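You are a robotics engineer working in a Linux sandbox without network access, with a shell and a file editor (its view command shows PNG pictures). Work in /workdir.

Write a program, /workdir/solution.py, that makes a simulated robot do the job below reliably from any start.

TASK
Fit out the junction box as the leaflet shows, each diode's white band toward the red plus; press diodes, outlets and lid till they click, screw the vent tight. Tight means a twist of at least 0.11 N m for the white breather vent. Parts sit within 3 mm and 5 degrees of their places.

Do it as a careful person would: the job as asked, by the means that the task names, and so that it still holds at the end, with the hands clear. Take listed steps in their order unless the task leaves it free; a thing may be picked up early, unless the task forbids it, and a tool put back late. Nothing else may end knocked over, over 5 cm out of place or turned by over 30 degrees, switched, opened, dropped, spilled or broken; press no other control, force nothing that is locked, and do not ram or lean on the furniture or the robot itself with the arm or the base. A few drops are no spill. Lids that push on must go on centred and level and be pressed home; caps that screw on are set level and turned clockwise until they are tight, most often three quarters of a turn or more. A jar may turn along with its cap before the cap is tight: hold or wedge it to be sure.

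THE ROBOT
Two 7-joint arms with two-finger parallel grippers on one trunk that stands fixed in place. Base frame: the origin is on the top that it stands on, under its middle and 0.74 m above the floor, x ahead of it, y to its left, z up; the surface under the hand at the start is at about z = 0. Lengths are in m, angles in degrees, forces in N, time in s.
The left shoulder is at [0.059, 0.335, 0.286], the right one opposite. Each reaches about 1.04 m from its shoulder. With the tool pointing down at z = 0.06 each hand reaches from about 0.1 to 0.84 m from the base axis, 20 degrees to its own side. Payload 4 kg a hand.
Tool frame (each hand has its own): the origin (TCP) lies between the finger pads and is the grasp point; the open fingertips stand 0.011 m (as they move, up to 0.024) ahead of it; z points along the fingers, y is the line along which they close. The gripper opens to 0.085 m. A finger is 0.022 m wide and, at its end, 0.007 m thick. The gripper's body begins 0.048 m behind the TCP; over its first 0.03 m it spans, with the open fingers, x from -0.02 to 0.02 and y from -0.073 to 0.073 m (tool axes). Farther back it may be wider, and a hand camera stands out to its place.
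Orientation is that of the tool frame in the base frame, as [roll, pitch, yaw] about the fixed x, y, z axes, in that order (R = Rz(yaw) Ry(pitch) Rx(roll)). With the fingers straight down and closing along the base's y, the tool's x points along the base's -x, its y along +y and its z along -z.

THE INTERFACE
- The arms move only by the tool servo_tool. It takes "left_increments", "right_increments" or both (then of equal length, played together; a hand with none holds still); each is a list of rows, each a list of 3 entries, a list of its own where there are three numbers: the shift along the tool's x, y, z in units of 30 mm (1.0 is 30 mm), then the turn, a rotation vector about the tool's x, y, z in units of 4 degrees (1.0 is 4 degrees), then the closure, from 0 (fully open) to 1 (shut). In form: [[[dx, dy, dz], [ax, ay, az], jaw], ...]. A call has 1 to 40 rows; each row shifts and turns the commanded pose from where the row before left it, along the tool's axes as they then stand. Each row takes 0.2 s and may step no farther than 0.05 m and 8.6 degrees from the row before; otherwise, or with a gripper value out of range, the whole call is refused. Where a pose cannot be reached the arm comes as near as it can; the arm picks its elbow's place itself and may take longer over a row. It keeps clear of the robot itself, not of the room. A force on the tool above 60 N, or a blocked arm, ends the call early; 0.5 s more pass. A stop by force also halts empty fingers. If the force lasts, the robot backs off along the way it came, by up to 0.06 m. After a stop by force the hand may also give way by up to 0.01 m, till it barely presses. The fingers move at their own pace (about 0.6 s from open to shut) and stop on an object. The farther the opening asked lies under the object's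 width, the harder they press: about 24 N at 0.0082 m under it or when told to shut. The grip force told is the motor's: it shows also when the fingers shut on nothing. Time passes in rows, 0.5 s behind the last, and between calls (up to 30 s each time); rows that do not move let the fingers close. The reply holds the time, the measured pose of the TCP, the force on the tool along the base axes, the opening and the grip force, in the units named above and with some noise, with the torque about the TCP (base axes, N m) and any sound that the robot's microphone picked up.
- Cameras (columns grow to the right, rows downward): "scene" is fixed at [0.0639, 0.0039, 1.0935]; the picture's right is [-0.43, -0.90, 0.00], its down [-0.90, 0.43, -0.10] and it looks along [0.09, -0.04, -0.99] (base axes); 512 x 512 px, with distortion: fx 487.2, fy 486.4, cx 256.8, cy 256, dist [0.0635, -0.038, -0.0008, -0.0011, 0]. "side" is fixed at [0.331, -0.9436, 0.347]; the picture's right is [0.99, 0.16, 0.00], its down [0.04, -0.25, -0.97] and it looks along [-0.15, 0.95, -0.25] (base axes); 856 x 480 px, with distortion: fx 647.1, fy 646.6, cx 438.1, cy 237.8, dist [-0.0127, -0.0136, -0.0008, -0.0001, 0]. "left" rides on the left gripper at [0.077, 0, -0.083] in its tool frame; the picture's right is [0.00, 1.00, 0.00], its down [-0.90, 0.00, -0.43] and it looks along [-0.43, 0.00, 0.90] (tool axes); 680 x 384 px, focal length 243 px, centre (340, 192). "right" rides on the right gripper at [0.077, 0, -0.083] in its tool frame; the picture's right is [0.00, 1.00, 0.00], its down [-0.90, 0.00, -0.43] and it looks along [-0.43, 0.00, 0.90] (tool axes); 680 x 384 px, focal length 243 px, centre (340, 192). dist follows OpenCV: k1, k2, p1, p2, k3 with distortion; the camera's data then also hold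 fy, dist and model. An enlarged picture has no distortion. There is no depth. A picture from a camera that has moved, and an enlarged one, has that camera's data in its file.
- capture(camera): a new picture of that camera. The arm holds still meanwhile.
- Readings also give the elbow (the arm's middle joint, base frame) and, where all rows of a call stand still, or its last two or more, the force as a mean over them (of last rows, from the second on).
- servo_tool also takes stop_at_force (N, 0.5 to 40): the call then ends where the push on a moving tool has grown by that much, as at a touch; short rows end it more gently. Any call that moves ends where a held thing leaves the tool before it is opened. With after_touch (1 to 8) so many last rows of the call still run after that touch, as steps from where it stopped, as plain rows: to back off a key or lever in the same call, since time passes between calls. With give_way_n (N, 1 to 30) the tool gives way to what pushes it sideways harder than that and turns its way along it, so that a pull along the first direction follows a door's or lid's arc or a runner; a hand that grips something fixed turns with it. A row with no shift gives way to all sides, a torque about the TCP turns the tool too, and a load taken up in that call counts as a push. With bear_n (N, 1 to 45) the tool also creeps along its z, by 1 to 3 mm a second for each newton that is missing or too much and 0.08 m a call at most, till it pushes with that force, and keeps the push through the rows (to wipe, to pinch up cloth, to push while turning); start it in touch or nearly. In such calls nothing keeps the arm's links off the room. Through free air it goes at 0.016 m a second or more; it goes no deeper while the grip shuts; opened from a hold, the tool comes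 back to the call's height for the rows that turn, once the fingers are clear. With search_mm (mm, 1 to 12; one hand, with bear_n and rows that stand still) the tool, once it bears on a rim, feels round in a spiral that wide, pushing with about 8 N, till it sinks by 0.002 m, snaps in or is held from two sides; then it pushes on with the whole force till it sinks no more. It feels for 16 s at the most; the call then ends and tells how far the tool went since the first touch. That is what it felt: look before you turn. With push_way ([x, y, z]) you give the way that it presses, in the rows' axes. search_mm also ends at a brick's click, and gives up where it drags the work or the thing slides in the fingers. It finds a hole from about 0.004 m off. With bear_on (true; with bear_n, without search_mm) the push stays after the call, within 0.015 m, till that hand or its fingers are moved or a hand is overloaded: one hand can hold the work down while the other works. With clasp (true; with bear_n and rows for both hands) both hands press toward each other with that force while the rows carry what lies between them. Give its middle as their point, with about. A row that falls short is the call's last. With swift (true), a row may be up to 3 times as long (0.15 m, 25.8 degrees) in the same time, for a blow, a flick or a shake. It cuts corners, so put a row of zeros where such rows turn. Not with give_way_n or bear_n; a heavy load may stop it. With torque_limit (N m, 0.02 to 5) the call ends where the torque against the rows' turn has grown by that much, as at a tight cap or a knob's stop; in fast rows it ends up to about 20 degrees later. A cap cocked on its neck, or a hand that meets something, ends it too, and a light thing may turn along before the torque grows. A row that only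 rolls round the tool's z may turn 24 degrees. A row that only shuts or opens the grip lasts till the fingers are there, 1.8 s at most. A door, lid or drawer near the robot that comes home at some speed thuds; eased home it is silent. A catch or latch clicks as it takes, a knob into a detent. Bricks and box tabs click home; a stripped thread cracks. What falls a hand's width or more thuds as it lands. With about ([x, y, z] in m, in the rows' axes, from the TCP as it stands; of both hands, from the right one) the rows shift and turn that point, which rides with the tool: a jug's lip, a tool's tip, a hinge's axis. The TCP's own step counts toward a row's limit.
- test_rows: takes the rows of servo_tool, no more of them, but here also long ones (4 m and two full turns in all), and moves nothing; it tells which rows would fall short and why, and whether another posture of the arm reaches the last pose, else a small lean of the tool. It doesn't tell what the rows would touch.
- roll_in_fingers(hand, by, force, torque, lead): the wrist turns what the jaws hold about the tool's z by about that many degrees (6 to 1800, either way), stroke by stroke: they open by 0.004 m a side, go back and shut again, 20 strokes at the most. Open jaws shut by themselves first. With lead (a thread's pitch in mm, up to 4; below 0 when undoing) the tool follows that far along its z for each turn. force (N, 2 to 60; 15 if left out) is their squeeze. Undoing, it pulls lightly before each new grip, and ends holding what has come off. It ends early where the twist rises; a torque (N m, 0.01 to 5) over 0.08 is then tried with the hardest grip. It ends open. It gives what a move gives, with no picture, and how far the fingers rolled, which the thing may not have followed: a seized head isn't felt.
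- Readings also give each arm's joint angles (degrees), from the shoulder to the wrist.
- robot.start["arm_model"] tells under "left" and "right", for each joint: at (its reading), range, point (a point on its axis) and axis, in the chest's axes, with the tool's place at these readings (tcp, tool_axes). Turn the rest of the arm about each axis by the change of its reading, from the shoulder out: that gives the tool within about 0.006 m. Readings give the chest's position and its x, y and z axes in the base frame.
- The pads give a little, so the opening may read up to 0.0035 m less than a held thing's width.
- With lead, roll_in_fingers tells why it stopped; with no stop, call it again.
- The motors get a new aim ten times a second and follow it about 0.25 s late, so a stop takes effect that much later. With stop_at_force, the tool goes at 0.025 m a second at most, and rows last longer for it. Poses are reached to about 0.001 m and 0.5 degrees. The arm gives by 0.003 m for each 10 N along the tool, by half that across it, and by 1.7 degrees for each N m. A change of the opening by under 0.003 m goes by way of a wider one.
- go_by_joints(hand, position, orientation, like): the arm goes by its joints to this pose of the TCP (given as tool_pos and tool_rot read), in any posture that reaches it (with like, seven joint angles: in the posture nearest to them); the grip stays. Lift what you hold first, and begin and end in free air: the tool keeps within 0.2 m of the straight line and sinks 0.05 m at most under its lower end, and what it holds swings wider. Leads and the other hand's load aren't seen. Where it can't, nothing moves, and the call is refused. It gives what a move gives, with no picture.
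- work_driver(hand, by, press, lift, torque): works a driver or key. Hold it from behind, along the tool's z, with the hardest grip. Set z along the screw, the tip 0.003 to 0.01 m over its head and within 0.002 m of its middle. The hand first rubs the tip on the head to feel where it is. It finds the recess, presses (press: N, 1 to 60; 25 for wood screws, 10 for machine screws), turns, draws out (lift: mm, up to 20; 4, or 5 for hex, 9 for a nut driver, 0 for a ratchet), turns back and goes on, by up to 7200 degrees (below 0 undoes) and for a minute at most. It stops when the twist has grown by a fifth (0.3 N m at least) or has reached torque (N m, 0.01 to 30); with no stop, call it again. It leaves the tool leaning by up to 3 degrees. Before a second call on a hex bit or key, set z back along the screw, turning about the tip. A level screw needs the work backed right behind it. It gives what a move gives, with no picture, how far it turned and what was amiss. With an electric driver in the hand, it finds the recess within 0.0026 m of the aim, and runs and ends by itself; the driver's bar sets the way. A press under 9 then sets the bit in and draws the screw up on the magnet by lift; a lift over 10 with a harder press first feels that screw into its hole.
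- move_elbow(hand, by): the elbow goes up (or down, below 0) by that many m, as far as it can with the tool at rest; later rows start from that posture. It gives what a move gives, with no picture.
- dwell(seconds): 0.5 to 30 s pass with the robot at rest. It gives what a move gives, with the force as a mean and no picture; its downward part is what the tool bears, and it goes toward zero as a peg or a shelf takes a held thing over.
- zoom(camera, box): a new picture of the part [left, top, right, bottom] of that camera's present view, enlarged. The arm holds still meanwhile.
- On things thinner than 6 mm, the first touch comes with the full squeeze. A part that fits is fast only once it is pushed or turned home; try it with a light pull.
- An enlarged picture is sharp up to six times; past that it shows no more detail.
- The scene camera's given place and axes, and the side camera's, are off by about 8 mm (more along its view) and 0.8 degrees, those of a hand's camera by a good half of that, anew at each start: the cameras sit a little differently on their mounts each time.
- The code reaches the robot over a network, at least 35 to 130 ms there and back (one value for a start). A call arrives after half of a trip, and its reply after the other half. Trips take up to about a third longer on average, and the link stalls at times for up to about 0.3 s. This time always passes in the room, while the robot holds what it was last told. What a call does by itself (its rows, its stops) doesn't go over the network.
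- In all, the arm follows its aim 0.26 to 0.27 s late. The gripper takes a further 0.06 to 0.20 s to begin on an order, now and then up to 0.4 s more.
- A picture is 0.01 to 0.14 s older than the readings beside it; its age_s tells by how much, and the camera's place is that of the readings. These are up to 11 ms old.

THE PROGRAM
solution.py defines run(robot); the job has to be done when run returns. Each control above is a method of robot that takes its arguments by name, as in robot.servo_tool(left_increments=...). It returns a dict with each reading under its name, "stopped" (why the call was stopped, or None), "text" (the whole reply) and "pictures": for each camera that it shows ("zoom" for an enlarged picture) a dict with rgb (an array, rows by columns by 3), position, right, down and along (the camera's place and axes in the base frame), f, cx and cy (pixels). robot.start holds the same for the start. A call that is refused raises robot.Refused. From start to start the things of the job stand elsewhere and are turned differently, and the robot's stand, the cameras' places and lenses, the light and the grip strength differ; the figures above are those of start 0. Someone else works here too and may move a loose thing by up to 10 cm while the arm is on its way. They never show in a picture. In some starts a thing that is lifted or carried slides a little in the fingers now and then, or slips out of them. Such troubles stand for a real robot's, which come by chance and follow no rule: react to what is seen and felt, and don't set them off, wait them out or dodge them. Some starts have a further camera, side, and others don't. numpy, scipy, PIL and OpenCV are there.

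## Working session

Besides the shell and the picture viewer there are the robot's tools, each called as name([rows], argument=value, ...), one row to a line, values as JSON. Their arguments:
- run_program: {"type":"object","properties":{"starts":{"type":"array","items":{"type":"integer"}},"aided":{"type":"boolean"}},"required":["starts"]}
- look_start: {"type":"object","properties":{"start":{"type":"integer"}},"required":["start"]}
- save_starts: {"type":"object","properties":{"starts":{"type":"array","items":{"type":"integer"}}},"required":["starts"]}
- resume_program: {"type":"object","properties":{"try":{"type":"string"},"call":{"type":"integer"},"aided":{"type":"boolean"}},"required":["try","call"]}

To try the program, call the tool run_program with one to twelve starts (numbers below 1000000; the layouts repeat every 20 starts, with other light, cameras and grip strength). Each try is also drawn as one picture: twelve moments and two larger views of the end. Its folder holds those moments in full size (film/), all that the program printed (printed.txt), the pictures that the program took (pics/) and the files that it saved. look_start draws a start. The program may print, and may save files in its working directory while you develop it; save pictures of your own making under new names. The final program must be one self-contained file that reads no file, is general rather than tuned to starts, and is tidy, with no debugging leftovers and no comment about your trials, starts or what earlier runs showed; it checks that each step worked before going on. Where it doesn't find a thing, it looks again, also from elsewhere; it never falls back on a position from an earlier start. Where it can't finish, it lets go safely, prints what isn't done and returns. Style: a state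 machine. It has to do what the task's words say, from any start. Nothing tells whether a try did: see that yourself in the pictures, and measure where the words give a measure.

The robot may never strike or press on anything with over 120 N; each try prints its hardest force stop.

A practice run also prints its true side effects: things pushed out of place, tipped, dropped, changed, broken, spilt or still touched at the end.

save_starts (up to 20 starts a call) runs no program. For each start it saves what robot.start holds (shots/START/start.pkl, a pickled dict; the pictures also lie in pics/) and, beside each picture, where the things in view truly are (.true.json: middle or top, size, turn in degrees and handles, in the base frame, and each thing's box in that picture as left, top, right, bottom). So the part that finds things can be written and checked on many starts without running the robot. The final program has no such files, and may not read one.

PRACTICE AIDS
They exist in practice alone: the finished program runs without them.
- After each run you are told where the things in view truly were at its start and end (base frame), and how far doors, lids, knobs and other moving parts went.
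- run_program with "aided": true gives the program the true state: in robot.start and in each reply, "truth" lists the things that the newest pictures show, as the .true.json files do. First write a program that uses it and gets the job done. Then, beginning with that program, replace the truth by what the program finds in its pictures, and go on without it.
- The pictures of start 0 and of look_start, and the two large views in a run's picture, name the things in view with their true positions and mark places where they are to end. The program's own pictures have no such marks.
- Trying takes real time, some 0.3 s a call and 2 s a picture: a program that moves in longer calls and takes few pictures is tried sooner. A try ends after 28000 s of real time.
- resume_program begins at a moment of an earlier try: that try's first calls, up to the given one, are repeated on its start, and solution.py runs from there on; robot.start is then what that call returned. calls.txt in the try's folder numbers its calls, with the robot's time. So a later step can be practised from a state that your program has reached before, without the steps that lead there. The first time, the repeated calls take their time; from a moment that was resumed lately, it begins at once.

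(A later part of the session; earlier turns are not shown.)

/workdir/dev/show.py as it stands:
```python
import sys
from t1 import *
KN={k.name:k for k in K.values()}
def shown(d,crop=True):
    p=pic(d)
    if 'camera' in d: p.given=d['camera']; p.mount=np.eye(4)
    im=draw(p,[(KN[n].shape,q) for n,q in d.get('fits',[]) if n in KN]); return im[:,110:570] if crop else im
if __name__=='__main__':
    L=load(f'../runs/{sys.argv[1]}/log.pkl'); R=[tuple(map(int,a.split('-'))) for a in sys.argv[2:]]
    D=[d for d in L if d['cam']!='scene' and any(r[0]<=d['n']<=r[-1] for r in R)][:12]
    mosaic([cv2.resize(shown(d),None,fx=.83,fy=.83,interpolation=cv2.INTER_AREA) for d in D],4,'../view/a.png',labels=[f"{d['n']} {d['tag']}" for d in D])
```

run_program(starts=[151,152,153,154,155,156,157,158,159,160,161,162])

```text
start 151: the program ran to its end; ended at 725 s after 409 calls; force stops 0; side effects: none; picture: runs/042_start151/film.png
truly, at the start (base frame, m): brass terminal block middle [0.269, 0.325, 0.005], turned 151.0 degrees; brass terminal block middle [0.256, 0.126, 0.005], turned 149.0 degrees; brass terminal block middle [0.358, -0.113, 0.005], turned 14.0 degrees; brass terminal block middle [0.187, 0.233, 0.005], turned 13.0 degrees; bypass diode middle [0.268, 0.068, 0.01], turned 68.0 degrees; bypass diode middle [0.442, -0.122, 0.01], turned -93.0 degrees; bypass diode middle [0.488, 0.185, 0.01], turned 142.0 degrees; red cable outlet middle [0.231, -0.029, 0.01], turned 75.0 degrees; blue cable outlet middle [0.097, -0.221, 0.01], turned 160.0 degrees; finned lid middle [0.464, -0.274, 0.011], turned 61.0 degrees; white breather vent middle [0.225, 0.378, 0.01], turned -50.0 degrees; scrap tray middle [0.428, 0.43, 0.015],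 turned -90.0 degrees; diode board middle [0.408, 0.21, 0.006], turned -90.0 degrees; junction box housing middle [0.378, 0.02, 0.021], turned -90.0 degrees; worn wheel middle [0.288, 0.44, 0.013], turned -90.0 degrees; junction box leaflet middle [0.624, 0.037, 0.133], turned -92.0 degrees
truly, at the end (base frame, m): brass terminal block middle [0.384, 0.059, 0.015], turned 91.0 degrees; brass terminal block middle [0.384, 0.007, 0.015], turned 90.0 degrees; brass terminal block middle [0.384, -0.019, 0.015], turned -90.0 degrees; brass terminal block middle [0.384, 0.033, 0.015], turned -90.0 degrees; bypass diode middle [0.384, -0.006, 0.023], turned -90.0 degrees; bypass diode middle [0.384, 0.046, 0.023], turned -90.0 degrees; bypass diode middle [0.384, 0.02, 0.023], turned -90.0 degrees; red cable outlet middle [0.328, 0.058, 0.026], turned -90.0 degrees; blue cable outlet middle [0.329, -0.02, 0.026], turned -90.0 degrees; finned lid middle [0.378, 0.02, 0.041], turned 90.0 degrees; white breather vent middle [0.378, 0.02, 0.055], turned -130.0 degrees; untidy teal t-shirt middle [0.316, -0.69, 0.008], its own corners (two of the hem, then the upper outer ends) [[0.125, -0.597, 0.002], [0.232, -0.51, 0.002], [0.13, -0.699, 0.008], [0.117, -0.623, 0.001]], the middle of its top edge [0.453, -0.503, 0.011], 33% lying open; roller parts board middle [0.368, 0.72, 0.01], turned -90.0 degrees; worn wheel middle [0.288, 0.44, 0.013], turned -90.0 degrees; new wheel middle [0.428, 0.72, 0.021], turned -90.0 degrees; scrap tray middle [0.428, 0.43, 0.015], turned -90.0 degrees
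All parts are fitted.

start 152: the program ran to its end; ended at 763 s after 422 calls; force stops 0; side effects: none; picture: runs/042_start152/film.png
truly, at the start (base frame, m): brass terminal block middle [0.486, -0.008, 0.005], turned -113.0 degrees; brass terminal block middle [0.115, 0.206, 0.005], turned -123.0 degrees; brass terminal block middle [0.5, 0.167, 0.005], turned 129.0 degrees; brass terminal block middle [0.116, 0.051, 0.005], turned 41.0 degrees; bypass diode middle [0.456, -0.203, 0.01], turned 115.0 degrees; bypass diode middle [0.313, 0.141, 0.01], turned 111.0 degrees; bypass diode middle [0.273, 0.213, 0.01], turned 7.0 degrees; red cable outlet middle [0.26, 0.071, 0.01], turned -42.0 degrees; blue cable outlet middle [0.226, -0.119, 0.01], turned 122.0 degrees; finned lid middle [0.368, -0.332, 0.011], turned 19.0 degrees; white breather vent middle [0.257, -0.004, 0.01], turned -86.0 degrees; junction box leaflet middle [0.637, -0.08, 0.133], turned -90.0 degrees; diode board middle [0.408, 0.11, 0.006], turned -90.0 degrees; junction box housing middle [0.378, -0.08, 0.021], turned -90.0 degrees; scrap tray middle [0.428, 0.33, 0.015], turned -90.0 degrees; worn wheel middle [0.288, 0.34, 0.013], turned -90.0 degrees
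truly, at the end (base frame, m): brass terminal block middle [0.384, -0.092, 0.015], turned -90.0 degrees; brass terminal block middle [0.385, -0.118, 0.015], turned -90.0 degrees; brass terminal block middle [0.384, -0.04, 0.015], turned -90.0 degrees; brass terminal block middle [0.384, -0.066, 0.015], turned -90.0 degrees; bypass diode middle [0.384, -0.053, 0.023], turned -90.0 degrees; bypass diode middle [0.384, -0.105, 0.023], turned -90.0 degrees; bypass diode middle [0.384, -0.079, 0.023], turned -90.0 degrees; red cable outlet middle [0.328, -0.041, 0.026], turned -90.0 degrees; blue cable outlet middle [0.329, -0.119, 0.026], turned -90.0 degrees; finned lid middle [0.378, -0.08, 0.042], turned 90.0 degrees; white breather vent middle [0.378, -0.08, 0.056], turned -78.0 degrees; roller parts board middle [0.368, 0.62, 0.01], turned -90.0 degrees; untidy teal t-shirt middle [0.316, -0.79, 0.008], its own corners (two of the hem, then the upper outer ends) [[0.125, -0.697, 0.002], [0.233, -0.61, 0.002], [0.131, -0.799, 0.008], [0.118, -0.723, 0.001]], the middle of its top edge [0.453, -0.603, 0.011], 33% lying open; new wheel middle [0.428, 0.62, 0.021], turned -90.0 degrees; worn wheel middle [0.288, 0.34, 0.013], turned -90.0 degrees
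pick: the terminal block is not where it should be
All parts are fitted.

start 153: the program ran to its end; ended at 819 s after 450 calls; force stops 0; side effects: none; picture: runs/042_start153/film.png
truly, at the start (base frame, m): brass terminal block middle [0.281, 0.169, 0.005], turned -39.0 degrees; brass terminal block middle [0.316, 0.321, 0.005], turned -98.0 degrees; brass terminal block middle [0.484, 0.337, 0.005], turned 94.0 degrees; brass terminal block middle [0.26, 0.075, 0.005], turned 11.0 degrees; bypass diode middle [0.241, -0.053, 0.01], turned 10.0 degrees; bypass diode middle [0.302, 0.267, 0.01], turned -128.0 degrees; bypass diode middle [0.178, 0.3, 0.01], turned -11.0 degrees; red cable outlet middle [0.261, -0.122, 0.01], turned 47.0 degrees; blue cable outlet middle [0.157, -0.256, 0.01], turned -25.0 degrees; finned lid middle [0.416, -0.177, 0.011], turned -101.0 degrees; white breather vent middle [0.532, 0.285, 0.01], turned -12.0 degrees; scrap tray middle [0.428, 0.43, 0.015], turned -90.0 degrees; junction box housing middle [0.378, 0.02, 0.021], turned -90.0 degrees; worn wheel middle [0.288, 0.44, 0.013], turned -90.0 degrees; junction box leaflet middle [0.637, 0.02, 0.133], turned -90.0 degrees; roller leaflet middle [0.637, 0.58, 0.133], turned -90.0 degrees
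truly, at the end (base frame, m): brass terminal block middle [0.384, 0.032, 0.015], turned -90.0 degrees; brass terminal block middle [0.385, -0.019, 0.015], turned -89.0 degrees; brass terminal block middle [0.384, 0.058, 0.015], turned -90.0 degrees; brass terminal block middle [0.384, 0.007, 0.015], turned -90.0 degrees; bypass diode middle [0.384, 0.02, 0.023], turned -90.0 degrees; bypass diode middle [0.384, 0.045, 0.023], turned -90.0 degrees; bypass diode middle [0.384, -0.006, 0.023], turned -90.0 degrees; red cable outlet middle [0.328, 0.058, 0.026], turned -90.0 degrees; blue cable outlet middle [0.329, -0.02, 0.026], turned -90.0 degrees; finned lid middle [0.378, 0.02, 0.042], turned 90.0 degrees; white breather vent middle [0.378, 0.02, 0.056], turned -25.0 degrees; untidy teal t-shirt middle [0.316, -0.69, 0.008], its own corners (two of the hem, then the upper outer ends) [[0.125, -0.597, 0.002], [0.232, -0.51, 0.002], [0.13, -0.699, 0.008], [0.117, -0.623, 0.001]], the middle of its top edge [0.453, -0.503, 0.011], 33% lying open; roller parts board middle [0.368, 0.72, 0.01], turned -90.0 degrees; worn wheel middle [0.288, 0.44, 0.013], turned -90.0 degrees; new wheel middle [0.428, 0.72, 0.021], turned -90.0 degrees; scrap tray middle [0.428, 0.43, 0.015], turned -90.0 degrees
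carry: stopped in row 8 (left hand): the held thing left the tool; the commanded pose is now the measured one
All parts are fitted.

start 154: the program ran to its end; ended at 945 s after 543 calls; force stops 0; side effects: none; picture: runs/042_start154/film.png
truly, at the start (base frame, m): brass terminal block middle [0.215, 0.133, 0.005], turned 72.0 degrees; brass terminal block middle [0.2, -0.14, 0.005], turned -173.0 degrees; brass terminal block middle [0.276, -0.001, 0.005], turned 70.0 degrees; brass terminal block middle [0.152, -0.09, 0.005], turned -91.0 degrees; bypass diode middle [0.267, 0.122, 0.01], turned 178.0 degrees; bypass diode middle [0.315, 0.122, 0.01], turned -128.0 degrees; bypass diode middle [0.5, -0.034, 0.01], turned 30.0 degrees; red cable outlet middle [0.416, -0.413, 0.01], turned -37.0 degrees; blue cable outlet middle [0.266, -0.147, 0.01], turned 165.0 degrees; finned lid middle [0.273, -0.35, 0.011], turned 21.0 degrees; white breather vent middle [0.379, 0.14, 0.01], turned -130.0 degrees; junction box housing middle [0.378, -0.18, 0.021], turned -90.0 degrees; junction box leaflet middle [0.637, -0.18, 0.133], turned -90.0 degrees; scrap tray middle [0.428, 0.23, 0.015], turned -90.0 degrees; diode board middle [0.408, 0.01, 0.006], turned -90.0 degrees; worn wheel middle [0.288, 0.24, 0.013], turned -90.0 degrees
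truly, at the end (base frame, m): brass terminal block middle [0.384, -0.219, 0.015], turned 90.0 degrees; brass terminal block middle [0.384, -0.166, 0.015], turned 90.0 degrees; brass terminal block middle [0.384, -0.14, 0.015], turned 90.0 degrees; brass terminal block middle [0.384, -0.192, 0.015], turned -90.0 degrees; bypass diode middle [0.384, -0.153, 0.023], turned -90.0 degrees; bypass diode middle [0.384, -0.179, 0.023], turned -90.0 degrees; bypass diode middle [0.384, -0.205, 0.023], turned -90.0 degrees; red cable outlet middle [0.328, -0.141, 0.026], turned -90.0 degrees; blue cable outlet middle [0.329, -0.219, 0.026], turned -90.0 degrees; finned lid middle [0.378, -0.179, 0.042], turned 90.0 degrees; white breather vent middle [0.378, -0.179, 0.056], turned -136.0 degrees; roller parts board middle [0.368, 0.52, 0.01], turned -90.0 degrees; new wheel middle [0.428, 0.52, 0.021], turned -90.0 degrees; untidy teal t-shirt middle [0.316, -0.89, 0.008], its own corners (two of the hem, then the upper outer ends) [[0.125, -0.797, 0.002], [0.233, -0.71, 0.002], [0.131, -0.899, 0.008], [0.118, -0.823, 0.001]], the middle of its top edge [0.453, -0.703, 0.011], 33% lying open
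pick: the terminal block is not where it should be
carry: stopped in row 9 (right hand): the held thing left the tool; the commanded pose is now the measured one
carry: the vent has slid in the fingers
All parts are fitted.

start 155: the program ran to its end; ended at 717 s after 418 calls; force stops 0; side effects: none; picture: runs/042_start155/film.png
truly, at the start (base frame, m): brass terminal block middle [0.256, 0.077, 0.005], turned 112.0 degrees; brass terminal block middle [0.184, 0.144, 0.005], turned 72.0 degrees; brass terminal block middle [0.321, 0.052, 0.005], turned -50.0 degrees; brass terminal block middle [0.257, 0.175, 0.005], turned 174.0 degrees; bypass diode middle [0.255, -0.027, 0.01], turned -140.0 degrees; bypass diode middle [0.476, 0.008, 0.01], turned -173.0 degrees; bypass diode middle [0.448, -0.2, 0.01], turned 126.0 degrees; red cable outlet middle [0.203, -0.034, 0.01], turned -7.0 degrees; blue cable outlet middle [0.189, -0.27, 0.01], turned 170.0 degrees; finned lid middle [0.4, -0.297, 0.011], turned 164.0 degrees; white breather vent middle [0.212, 0.215, 0.01], turned 165.0 degrees; junction box leaflet middle [0.631, -0.067, 0.133], turned -90.0 degrees; diode board middle [0.408, 0.11, 0.006], turned -90.0 degrees; junction box housing middle [0.378, -0.08, 0.021], turned -90.0 degrees; scrap tray middle [0.428, 0.33, 0.015], turned -90.0 degrees; worn wheel middle [0.288, 0.34, 0.013], turned -90.0 degrees
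truly, at the end (base frame, m): brass terminal block middle [0.385, -0.118, 0.015], turned 90.0 degrees; brass terminal block middle [0.384, -0.04, 0.015], turned 90.0 degrees; brass terminal block middle [0.384, -0.066, 0.015], turned -90.0 degrees; brass terminal block middle [0.384, -0.092, 0.015], turned 90.0 degrees; bypass diode middle [0.384, -0.079, 0.023], turned -90.0 degrees; bypass diode middle [0.384, -0.105, 0.023], turned -90.0 degrees; bypass diode middle [0.384, -0.053, 0.023], turned -90.0 degrees; red cable outlet middle [0.328, -0.041, 0.026], turned -90.0 degrees; blue cable outlet middle [0.329, -0.119, 0.026], turned -90.0 degrees; finned lid middle [0.378, -0.08, 0.042], turned -90.0 degrees; white breather vent middle [0.378, -0.08, 0.056], turned -144.0 degrees; roller parts board middle [0.368, 0.62, 0.01], turned -90.0 degrees; untidy teal t-shirt middle [0.316, -0.79, 0.008], its own corners (two of the hem, then the upper outer ends) [[0.125, -0.697, 0.002], [0.232, -0.61, 0.002], [0.13, -0.799, 0.008], [0.117, -0.723, 0.001]], the middle of its top edge [0.453, -0.603, 0.011], 33% lying open; new wheel middle [0.428, 0.62, 0.021], turned -90.0 degrees; worn wheel middle [0.288, 0.34, 0.013], turned -90.0 degrees
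All parts are fitted.

start 156: the program ran to its end; ended at 1201 s after 653 calls; force stops 0; side effects: none; picture: runs/042_start156/film.png
truly, at the start (base frame, m): brass terminal block middle [0.233, -0.172, 0.005], turned -118.0 degrees; brass terminal block middle [0.266, 0.09, 0.005], turned -138.0 degrees; brass terminal block middle [0.245, -0.028, 0.005], turned 8.0 degrees; brass terminal block middle [0.054, -0.216, 0.005], turned -2.0 degrees; bypass diode middle [0.285, 0.158, 0.01], turned 176.0 degrees; bypass diode middle [0.229, 0.025, 0.01], turned -169.0 degrees; bypass diode middle [0.415, -0.051, 0.01], turned 162.0 degrees; red cable outlet middle [0.16, 0.021, 0.01], turned -153.0 degrees; blue cable outlet middle [0.192, -0.09, 0.01], turned 159.0 degrees; finned lid middle [0.343, -0.354, 0.011], turned -149.0 degrees; white breather vent middle [0.124, 0.112, 0.01], turned 96.0 degrees; junction box leaflet middle [0.573, -0.092, 0.133], turned -92.0 degrees; diode board middle [0.358, 0.06, 0.006], turned -90.0 degrees; junction box housing middle [0.328, -0.13, 0.021], turned -90.0 degrees; scrap tray middle [0.378, 0.28, 0.015], turned -90.0 degrees; worn wheel middle [0.238, 0.29, 0.013], turned -90.0 degrees
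truly, at the end (base frame, m): brass terminal block middle [0.334, -0.117, 0.015], turned -89.0 degrees; brass terminal block middle [0.334, -0.143, 0.015], turned 91.0 degrees; brass terminal block middle [0.335, -0.169, 0.015], turned -90.0 degrees; brass terminal block middle [0.334, -0.091, 0.015], turned -90.0 degrees; bypass diode middle [0.334, -0.104, 0.023], turned -90.0 degrees; bypass diode middle [0.334, -0.129, 0.023], turned -90.0 degrees; bypass diode middle [0.334, -0.155, 0.023], turned -90.0 degrees; red cable outlet middle [0.278, -0.091, 0.026], turned -90.0 degrees; blue cable outlet middle [0.279, -0.169, 0.026], turned -90.0 degrees; finned lid middle [0.328, -0.13, 0.042], turned 90.0 degrees; white breather vent middle [0.328, -0.13, 0.056], turned 40.0 degrees; roller parts board middle [0.318, 0.57, 0.01], turned -90.0 degrees; new wheel middle [0.378, 0.57, 0.021], turned -90.0 degrees; untidy teal t-shirt middle [0.266, -0.84, 0.008], its own corners (two of the hem, then the upper outer ends) [[0.075, -0.747, 0.002], [0.182, -0.66, 0.002], [0.08, -0.849, 0.008], [0.067, -0.773, 0.001]], the middle of its top edge [0.403, -0.653, 0.011], 33% lying open; worn wheel middle [0.238, 0.29, 0.013], turned -90.0 degrees
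carry: the terminal block has slid in the fingers
pick: the fingers do not hold the terminal block
carry: stopped in row 14 (left hand): the held thing left the tool; the commanded pose is now the measured one
set_down: stopped in row 37 (right hand): the held thing left the tool; the commanded pose is now the measured one
pick: the fingers do not hold the red outlet
All parts are fitted.

start 157: the program ran to its end; ended at 809 s after 443 calls; force stops 0; side effects: none; picture: runs/042_start157/film.png
truly, at the start (base frame, m): brass terminal block middle [0.102, -0.118, 0.005], turned -24.0 degrees; brass terminal block middle [0.403, 0.05, 0.005], turned 137.0 degrees; brass terminal block middle [0.389, -0.015, 0.005], turned 45.0 degrees; brass terminal block middle [0.22, 0.266, 0.005], turned -149.0 degrees; bypass diode middle [0.172, -0.069, 0.01], turned 152.0 degrees; bypass diode middle [0.101, 0.051, 0.01], turned 99.0 degrees; bypass diode middle [0.394, -0.092, 0.01], turned -20.0 degrees; red cable outlet middle [0.375, -0.387, 0.01], turned -169.0 degrees; blue cable outlet middle [0.141, -0.288, 0.01], turned 16.0 degrees; finned lid middle [0.289, -0.24, 0.011], turned 8.0 degrees; white breather vent middle [0.357, 0.229, 0.01], turned 29.0 degrees; junction box leaflet middle [0.537, -0.08, 0.133], turned -90.0 degrees; diode board middle [0.308, 0.11, 0.006], turned -90.0 degrees; junction box housing middle [0.278, -0.08, 0.021], turned -90.0 degrees; scrap tray middle [0.328, 0.33, 0.015], turned -90.0 degrees
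truly, at the end (base frame, m): brass terminal block middle [0.284, -0.041, 0.015], turned 90.0 degrees; brass terminal block middle [0.284, -0.067, 0.015], turned 90.0 degrees; brass terminal block middle [0.284, -0.119, 0.015], turned 90.0 degrees; bypass diode middle [0.284, -0.054, 0.023], turned -90.0 degrees; bypass diode middle [0.284, -0.08, 0.023], turned -90.0 degrees; bypass diode middle [0.284, -0.106, 0.023], turned -90.0 degrees; red cable outlet middle [0.228, -0.041, 0.026], turned -90.0 degrees; blue cable outlet middle [0.229, -0.119, 0.026], turned -90.0 degrees; finned lid middle [0.278, -0.08, 0.042], turned 91.0 degrees; white breather vent middle [0.278, -0.08, 0.056], turned -68.0 degrees; untidy teal t-shirt middle [0.216, -0.79, 0.008], its own corners (two of the hem, then the upper outer ends) [[0.025, -0.697, 0.002], [0.133, -0.61, 0.002], [0.031, -0.799, 0.008], [0.018, -0.723, 0.001]], the middle of its top edge [0.353, -0.603, 0.011], 33% lying open; worn wheel middle [0.188, 0.34, 0.013], turned -90.0 degrees; roller leaflet middle [0.537, 0.48, 0.133], turned -90.0 degrees; scrap tray middle [0.328, 0.33, 0.015], turned -90.0 degrees
pick: the terminal block is not where it should be
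All parts are fitted.

start 158: the program ran to its end; ended at 803 s after 442 calls; force stops 0; side effects: none; picture: runs/042_start158/film.png
truly, at the start (base frame, m): brass terminal block middle [0.222, -0.068, 0.005], turned 116.0 degrees; brass terminal block middle [0.291, -0.048, 0.005], turned -85.0 degrees; brass terminal block middle [0.241, 0.026, 0.005], turned -32.0 degrees; brass terminal block middle [0.319, 0.089, 0.005], turned -140.0 degrees; bypass diode middle [0.515, 0.086, 0.01], turned -28.0 degrees; bypass diode middle [0.295, -0.205, 0.007], turned 38.0 degrees; bypass diode middle [0.298, 0.187, 0.01], turned -18.0 degrees; red cable outlet middle [0.144, -0.246, 0.01], turned 132.0 degrees; blue cable outlet middle [0.256, -0.133, 0.01], turned 105.0 degrees; finned lid middle [0.42, -0.397, 0.011], turned 85.0 degrees; white breather vent middle [0.498, -0.089, 0.01], turned 46.0 degrees; junction box leaflet middle [0.637, -0.18, 0.133], turned -90.0 degrees; junction box housing middle [0.378, -0.18, 0.021], turned -90.0 degrees; scrap tray middle [0.428, 0.23, 0.015], turned -90.0 degrees; worn wheel middle [0.288, 0.24, 0.013], turned -90.0 degrees; diode board middle [0.408, 0.01, 0.006], turned -90.0 degrees
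truly, at the end (base frame, m): brass terminal block middle [0.384, -0.193, 0.015], turned 90.0 degrees; brass terminal block middle [0.384, -0.141, 0.015], turned -90.0 degrees; brass terminal block middle [0.384, -0.219, 0.015], turned -90.0 degrees; brass terminal block middle [0.384, -0.167, 0.015], turned 90.0 degrees; bypass diode middle [0.384, -0.18, 0.023], turned -90.0 degrees; bypass diode middle [0.384, -0.206, 0.023], turned -90.0 degrees; bypass diode middle [0.384, -0.154, 0.023], turned -90.0 degrees; red cable outlet middle [0.329, -0.141, 0.026], turned -90.0 degrees; blue cable outlet middle [0.329, -0.219, 0.026], turned -90.0 degrees; finned lid middle [0.378, -0.18, 0.041], turned -90.0 degrees; white breather vent middle [0.378, -0.18, 0.055], turned 29.0 degrees; roller parts board middle [0.368, 0.52, 0.01], turned -90.0 degrees; new wheel middle [0.428, 0.52, 0.021], turned -90.0 degrees; untidy teal t-shirt middle [0.316, -0.89, 0.008], its own corners (two of the hem, then the upper outer ends) [[0.125, -0.797, 0.002], [0.232, -0.71, 0.002], [0.13, -0.899, 0.008], [0.117, -0.823, 0.001]], the middle of its top edge [0.453, -0.703, 0.011], 33% lying open
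secure: the lid had come loose, and has clicked again
All parts are fitted.

start 159: the program ran to its end; ended at 1325 s after 698 calls; force stops 0; side effects: none; picture: runs/042_start159/film.png
truly, at the start (base frame, m): brass terminal block middle [0.157, 0.263, 0.005], turned -89.0 degrees; brass terminal block middle [0.48, -0.09, 0.005], turned 45.0 degrees; brass terminal block middle [0.307, 0.212, 0.005], turned 117.0 degrees; brass terminal block middle [0.178, 0.367, 0.005], turned -7.0 degrees; bypass diode middle [0.349, 0.313, 0.01], turned -65.0 degrees; bypass diode middle [0.488, 0.24, 0.01], turned -36.0 degrees; bypass diode middle [0.301, 0.285, 0.01], turned 47.0 degrees; red cable outlet middle [0.183, -0.14, 0.01], turned -32.0 degrees; blue cable outlet middle [0.257, -0.192, 0.01], turned -12.0 degrees; finned lid middle [0.432, -0.266, 0.011], turned 66.0 degrees; white breather vent middle [0.234, 0.099, 0.01], turned -174.0 degrees; roller leaflet middle [0.636, 0.58, 0.133], turned -90.0 degrees; junction box housing middle [0.378, 0.02, 0.021], turned -90.0 degrees; scrap tray middle [0.428, 0.43, 0.015], turned -90.0 degrees; junction box leaflet middle [0.628, 0.03, 0.133], turned -89.0 degrees; diode board middle [0.408, 0.21, 0.006], turned -90.0 degrees
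truly, at the end (base frame, m): brass terminal block middle [0.384, 0.06, 0.015], turned -89.0 degrees; brass terminal block middle [0.384, 0.033, 0.015], turned 91.0 degrees; brass terminal block middle [0.384, 0.007, 0.015], turned 90.0 degrees; brass terminal block middle [0.385, -0.019, 0.015], turned -89.0 degrees; bypass diode middle [0.384, -0.006, 0.023], turned -90.0 degrees; bypass diode middle [0.384, 0.047, 0.023], turned -90.0 degrees; bypass diode middle [0.384, 0.02, 0.023], turned -90.0 degrees; red cable outlet middle [0.328, 0.059, 0.026], turned -90.0 degrees; blue cable outlet middle [0.329, -0.019, 0.026], turned -90.0 degrees; finned lid middle [0.378, 0.02, 0.041], turned 91.0 degrees; white breather vent middle [0.378, 0.02, 0.055], turned 140.0 degrees; untidy teal t-shirt middle [0.316, -0.69, 0.008], its own corners (two of the hem, then the upper outer ends) [[0.125, -0.597, 0.002], [0.233, -0.51, 0.002], [0.131, -0.699, 0.008], [0.118, -0.623, 0.001]], the middle of its top edge [0.453, -0.503, 0.011], 33% lying open; roller parts board middle [0.368, 0.72, 0.01], turned -90.0 degrees; worn wheel middle [0.288, 0.44, 0.013], turned -90.0 degrees; new wheel middle [0.428, 0.72, 0.021], turned -90.0 degrees; scrap tray middle [0.428, 0.43, 0.015], turned -90.0 degrees
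pick: the terminal block is not where it should be
carry: stopped in row 9 (right hand): the held thing left the tool; the commanded pose is now the measured one
All parts are fitted.

start 160: the program ran to its end; ended at 734 s after 403 calls; force stops 0; side effects: none; picture: runs/042_start160/film.png
truly, at the start (base frame, m): brass terminal block middle [0.181, -0.068, 0.005], turned 87.0 degrees; brass terminal block middle [0.493, 0.075, 0.005], turned 7.0 degrees; brass terminal block middle [0.157, 0.243, 0.005], turned 107.0 degrees; brass terminal block middle [0.498, -0.159, 0.005], turned -107.0 degrees; bypass diode middle [0.259, 0.055, 0.01], turned 89.0 degrees; bypass diode middle [0.512, -0.009, 0.01], turned 124.0 degrees; bypass diode middle [0.278, 0.215, 0.01], turned 79.0 degrees; red cable outlet middle [0.338, -0.26, 0.01], turned 92.0 degrees; blue cable outlet middle [0.08, -0.208, 0.01], turned 92.0 degrees; finned lid middle [0.456, -0.283, 0.011], turned 102.0 degrees; white breather vent middle [0.284, -0.109, 0.01], turned -91.0 degrees; junction box housing middle [0.378, -0.08, 0.021], turned -90.0 degrees; junction box leaflet middle [0.637, -0.08, 0.133], turned -90.0 degrees; diode board middle [0.408, 0.11, 0.006], turned -90.0 degrees; scrap tray middle [0.428, 0.33, 0.015], turned -90.0 degrees; worn wheel middle [0.288, 0.34, 0.013], turned -90.0 degrees
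truly, at the end (base frame, m): brass terminal block middle [0.384, -0.119, 0.015], turned -90.0 degrees; brass terminal block middle [0.384, -0.067, 0.015], turned 90.0 degrees; brass terminal block middle [0.384, -0.093, 0.015], turned 90.0 degrees; brass terminal block middle [0.384, -0.041, 0.015], turned -90.0 degrees; bypass diode middle [0.384, -0.054, 0.023], turned -90.0 degrees; bypass diode middle [0.384, -0.08, 0.023], turned -90.0 degrees; bypass diode middle [0.384, -0.106, 0.023], turned -90.0 degrees; red cable outlet middle [0.329, -0.041, 0.026], turned -90.0 degrees; blue cable outlet middle [0.329, -0.119, 0.026], turned -90.0 degrees; finned lid middle [0.378, -0.08, 0.041], turned 90.0 degrees; white breather vent middle [0.378, -0.08, 0.055], turned 168.0 degrees; roller parts board middle [0.368, 0.62, 0.01], turned -90.0 degrees; untidy teal t-shirt middle [0.316, -0.79, 0.008], its own corners (two of the hem, then the upper outer ends) [[0.125, -0.697, 0.002], [0.233, -0.61, 0.002], [0.131, -0.799, 0.008], [0.118, -0.723, 0.001]], the middle of its top edge [0.453, -0.603, 0.011], 33% lying open; new wheel middle [0.428, 0.62, 0.021], turned -90.0 degrees; worn wheel middle [0.288, 0.34, 0.013], turned -90.0 degrees
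All parts are fitted.

start 161: the program ran to its end; ended at 1017 s after 538 calls; force stops 0; side effects: none; picture: runs/042_start161/film.png
truly, at the start (base frame, m): brass terminal block middle [0.383, 0.277, 0.005], turned -33.0 degrees; brass terminal block middle [0.185, 0.014, 0.005], turned -70.0 degrees; brass terminal block middle [0.175, 0.243, 0.005], turned -41.0 degrees; brass terminal block middle [0.436, 0.04, 0.005], turned 92.0 degrees; bypass diode middle [0.232, 0.115, 0.01], turned 67.0 degrees; bypass diode middle [0.449, 0.126, 0.01], turned -67.0 degrees; bypass diode middle [0.189, 0.175, 0.01], turned 118.0 degrees; red cable outlet middle [0.215, -0.353, 0.01], turned -149.0 degrees; blue cable outlet middle [0.049, -0.143, 0.01], turned -157.0 degrees; finned lid middle [0.387, -0.333, 0.011], turned 74.0 degrees; white breather vent middle [0.351, -0.171, 0.01], turned -55.0 degrees; junction box housing middle [0.328, -0.03, 0.021], turned -90.0 degrees; junction box leaflet middle [0.587, -0.03, 0.133], turned -90.0 degrees; diode board middle [0.358, 0.16, 0.006], turned -90.0 degrees; scrap tray middle [0.378, 0.38, 0.015], turned -90.0 degrees; worn wheel middle [0.238, 0.39, 0.013], turned -90.0 degrees
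truly, at the end (base frame, m): brass terminal block middle [0.334, -0.042, 0.015], turned 90.0 degrees; brass terminal block middle [0.335, -0.068, 0.015], turned -90.0 degrees; brass terminal block middle [0.334, -0.016, 0.015], turned -90.0 degrees; brass terminal block middle [0.334, 0.01, 0.015], turned 90.0 degrees; bypass diode middle [0.334, -0.029, 0.023], turned -90.0 degrees; bypass diode middle [0.334, -0.055, 0.023], turned -90.0 degrees; bypass diode middle [0.334, -0.003, 0.023], turned -90.0 degrees; red cable outlet middle [0.278, 0.009, 0.026], turned -90.0 degrees; blue cable outlet middle [0.279, -0.069, 0.026], turned -90.0 degrees; finned lid middle [0.328, -0.029, 0.042], turned -90.0 degrees; white breather vent middle [0.328, -0.029, 0.056], turned -36.0 degrees; untidy teal t-shirt middle [0.266, -0.74, 0.008], its own corners (two of the hem, then the upper outer ends) [[0.075, -0.647, 0.002], [0.182, -0.56, 0.002], [0.08, -0.749, 0.008], [0.067, -0.673, 0.001]], the middle of its top edge [0.403, -0.553, 0.011], 33% lying open; roller parts board middle [0.318, 0.67, 0.01], turned -90.0 degrees; new wheel middle [0.378, 0.67, 0.021], turned -90.0 degrees; worn wheel middle [0.238, 0.39, 0.013], turned -90.0 degrees; scrap tray middle [0.378, 0.38, 0.015], turned -90.0 degrees
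insert: the diode does not go in
insert: the red outlet does not go in
pick: the red outlet is not where it should be
All parts are fitted.

start 162: the program ran to its end; ended at 895 s after 520 calls; force stops 0; side effects: none; picture: runs/042_start162/film.png
truly, at the start (base frame, m): brass terminal block middle [0.229, 0.0, 0.005], turned -74.0 degrees; brass terminal block middle [0.463, 0.224, 0.005], turned 14.0 degrees; brass terminal block middle [0.214, -0.107, 0.005], turned 49.0 degrees; brass terminal block middle [0.493, 0.103, 0.005], turned 153.0 degrees; bypass diode middle [0.485, 0.172, 0.01], turned -122.0 degrees; bypass diode middle [0.312, 0.143, 0.01], turned 5.0 degrees; bypass diode middle [0.106, -0.056, 0.01], turned 122.0 degrees; red cable outlet middle [0.266, -0.405, 0.01], turned 129.0 degrees; blue cable outlet middle [0.23, -0.249, 0.01], turned -87.0 degrees; finned lid middle [0.402, -0.34, 0.011], turned -86.0 degrees; white breather vent middle [0.321, 0.255, 0.01], turned 20.0 degrees; diode board middle [0.408, 0.11, 0.006], turned -90.0 degrees; scrap tray middle [0.428, 0.33, 0.015], turned -90.0 degrees; junction box leaflet middle [0.637, -0.08, 0.133], turned -90.0 degrees; junction box housing middle [0.378, -0.08, 0.021], turned -90.0 degrees; worn wheel middle [0.288, 0.34, 0.013], turned -90.0 degrees
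truly, at the end (base frame, m): brass terminal block middle [0.384, -0.119, 0.015], turned -90.0 degrees; brass terminal block middle [0.384, -0.067, 0.015], turned -90.0 degrees; brass terminal block middle [0.384, -0.041, 0.015], turned -90.0 degrees; brass terminal block middle [0.384, -0.093, 0.015], turned 90.0 degrees; bypass diode middle [0.384, -0.08, 0.023], turned -90.0 degrees; bypass diode middle [0.384, -0.106, 0.023], turned -90.0 degrees; bypass diode middle [0.384, -0.054, 0.023], turned -90.0 degrees; red cable outlet middle [0.329, -0.041, 0.026], turned -90.0 degrees; blue cable outlet middle [0.329, -0.119, 0.026], turned -90.0 degrees; finned lid middle [0.378, -0.079, 0.042], turned -90.0 degrees; white breather vent middle [0.378, -0.079, 0.056], turned -63.0 degrees; roller parts board middle [0.368, 0.62, 0.01], turned -90.0 degrees; untidy teal t-shirt middle [0.316, -0.79, 0.008], its own corners (two of the hem, then the upper outer ends) [[0.125, -0.697, 0.002], [0.233, -0.61, 0.002], [0.131, -0.799, 0.008], [0.118, -0.723, 0.001]], the middle of its top edge [0.453, -0.603, 0.011], 33% lying open; new wheel middle [0.428, 0.62, 0.021], turned -90.0 degrees; worn wheel middle [0.288, 0.34, 0.013], turned -90.0 degrees
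carry: the diode has slid in the fingers
carry: stopped in row 14 (right hand): the held thing left the tool; the commanded pose is now the measured one
All parts are fitted.
```

```bash
cd /workdir; cp solution.py dev/safe_042.py; ls; ls dev | head -100; wc solution.py; cd dev; OMP_NUM_THREADS=1 timeout 500 python3 inner2.py 10 042_start157
```

```text
__pycache__
dev
pics
runs
shots
solution.py
src
start0
view
ba0.py
ba1.py
ba2.py
build.sh
cal.npy
cases_019.pkl
cases_020.pkl
core.py
e1.py
e2.py
e3.py
e4.py
e5.py
e6.py
e7.py
e8.py
e9.py
ed.py
inner.py
inner2.py
ins.py
lib0.py
mkcases.py
mkres.py
mos.py
mount0.npy
old_stray.txt
probe0.py
probe1.py
q.py
res.py
safe_023.py
safe_026.py
safe_035.py
safe_038.py
safe_040.py
safe_041.py
safe_042.py
show.py
show2.py
slips.py
sumr.py
t1.py
t10.py
t11.py
t12.py
t13.pkl
t13.py
t14.py
t15.py
t16.py
t17.py
t18.py
t19.py
t2.py
t20.py
t21.py
t22.py
t23.py
t24.py
t25.py
t26.py
t27.py
t28.py
t29.py
t3.py
t30.py
t31.py
t32.py
t4.py
t5.py
t6.py
t7.py
t8.py
t9.pkl
t9.py
t9_close.pkl
tr.sh
trace.py
truth.py
u.py
watch.py
  2059  12076 101008 solution.py
```

View /workdir/view/a.png

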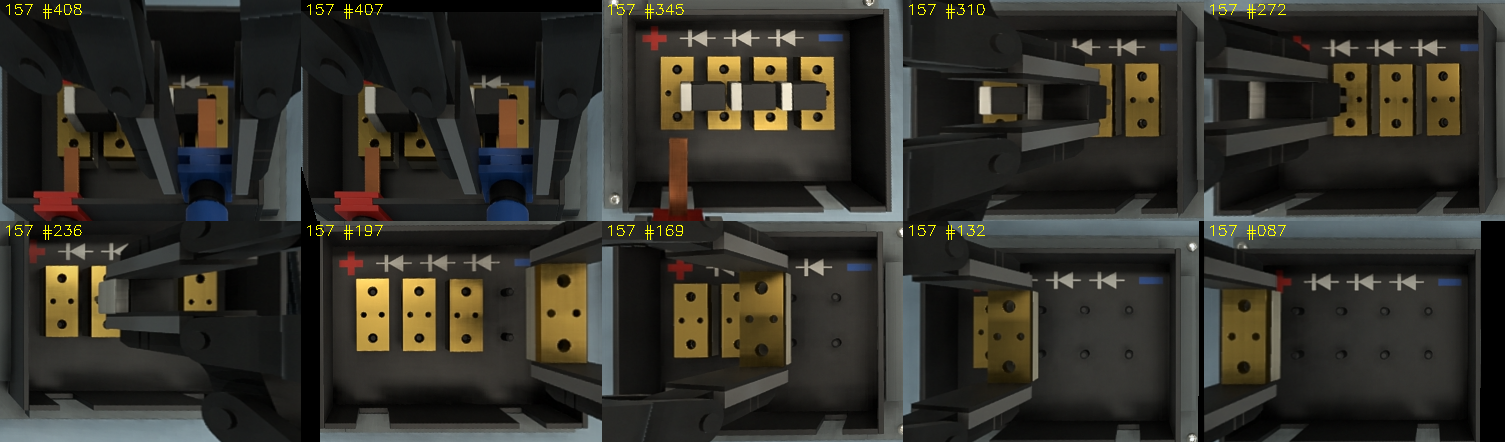

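```bash
cd /workdir; ls runs | grep 042; ls runs/042_start158; cat dev/inner2.py | head -60; tail -30 runs/042_start158/printed.txt
```

```text
042_start151
042_start152
042_start153
042_start154
042_start155
042_start156
042_start157
042_start158
042_start159
042_start160
042_start161
042_start162
calls.txt
film
film.png
pics
printed.txt
solution.py
"""of each run, the last N pictures that show the row, laid flat"""
import sys,glob,json,cv2,numpy as np
from show import mosaic, C
import pickle
ims=[];lab=[];N=int(sys.argv[1])
for r in sorted(sum((glob.glob(f'../runs/{a}*') for a in sys.argv[2:]),[])):
    n=int(r.split('start')[1])
    h=[v['housing'][:3,3]/1000 for g in sorted(glob.glob('../runs/0*/snaps.pkl')) if int(g.split('start')[1].split('/')[0])%20==n%20 for v in list(pickle.load(open(g,'rb')).values())[-1:]][-1]
    c=np.r_[h[0]*1000,h[1]*1000,32.]; G=C.square(c,150,0.5).transpose(1,0,2)[::-1,::-1][40:-40]; opts=[]
    for f in sorted(glob.glob(r+'/pics/*_zoom.png'),key=lambda f:-int(f.split('/')[-1].split('_')[0])):
        d=json.load(open(f[:-3]+'json')); d=d.get('camera',d) if isinstance(d.get('camera'),dict) else d
        if d['position'][2]>0.6 or np.linalg.norm(np.array(d['position'][:2])*1000-c[:2])>330: continue
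        d['rgb']=cv2.imread(f)[:,:,::-1]; p=C.Picture(d,np.eye(4)); px=p.project(G)
        im=C.sample(p.rgb,np.ascontiguousarray(px))*p.contains(px)[...,None]; g=im.min(axis=2)
        sh=C.shades(im)[50:150,50:250]; br=((sh[...,1]>0.35)&(sh[...,2]>0.08)).mean()
        if br>0.03 and p.contains(px)[60:140,50:250].mean()>0.8: opts.append((-len(opts),f,im))
        if len(opts)==N: break
    for br,f,im in sorted(opts,key=lambda o:-o[0])[:N]:
        ims.append(np.ascontiguousarray(im[:,:,::-1].astype(np.uint8))); lab.append(f"{n} #{f.split('/')[-1][:3]}")
mosaic(ims,5,'../view/a.png',labels=lab)
secure: the lid had come loose, and has clicked again
All parts are fitted.
```

```bash
cd /workdir/dev; OMP_NUM_THREADS=1 timeout 550 python3 inner2.py 3 042; cat ../runs/042_start159/printed.txt; echo; cat ../runs/042_start161/printed.txt; tail -40 ../runs/042_start158/calls.txt | cut -c1-220
```

```text
pick: the terminal block is not where it should be
carry: stopped in row 9 (right hand): the held thing left the tool; the commanded pose is now the measured one
All parts are fitted.

insert: the diode does not go in
insert: the red outlet does not go in
pick: the red outlet is not where it should be
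All parts are fitted.
403 658.2 s servo_tool
404 719.8 s roll_in_fingers
405 721.1 s servo_tool
406 722.5 s servo_tool
407 722.6 s test_rows
408 727.7 s servo_tool
409 728.7 s servo_tool
410 731.9 s servo_tool
411 734.5 s servo_tool
412 736.0 s servo_tool
413 736.2 s test_rows
414 738.2 s servo_tool
415 738.3 s zoom
416 738.4 s test_rows
417 740.4 s servo_tool
418 740.5 s zoom
419 750.6 s test_rows
420 753.2 s servo_tool
421 753.3 s zoom
422 756.1 s servo_tool
423 756.2 s zoom
424 758.2 s servo_tool
425 758.3 s zoom
426 759.9 s servo_tool
427 761.1 s servo_tool
428 762.9 s servo_tool
429 779.5 s roll_in_fingers
430 781.0 s servo_tool
431 782.4 s servo_tool
432 782.5 s zoom
433 782.9 s test_rows
434 787.0 s servo_tool
435 788.0 s servo_tool
436 791.8 s servo_tool
437 794.4 s servo_tool
438 795.8 s servo_tool
439 796.9 s servo_tool
440 797.0 s test_rows
441 801.8 s servo_tool
442 803.4 s move_elbow
```

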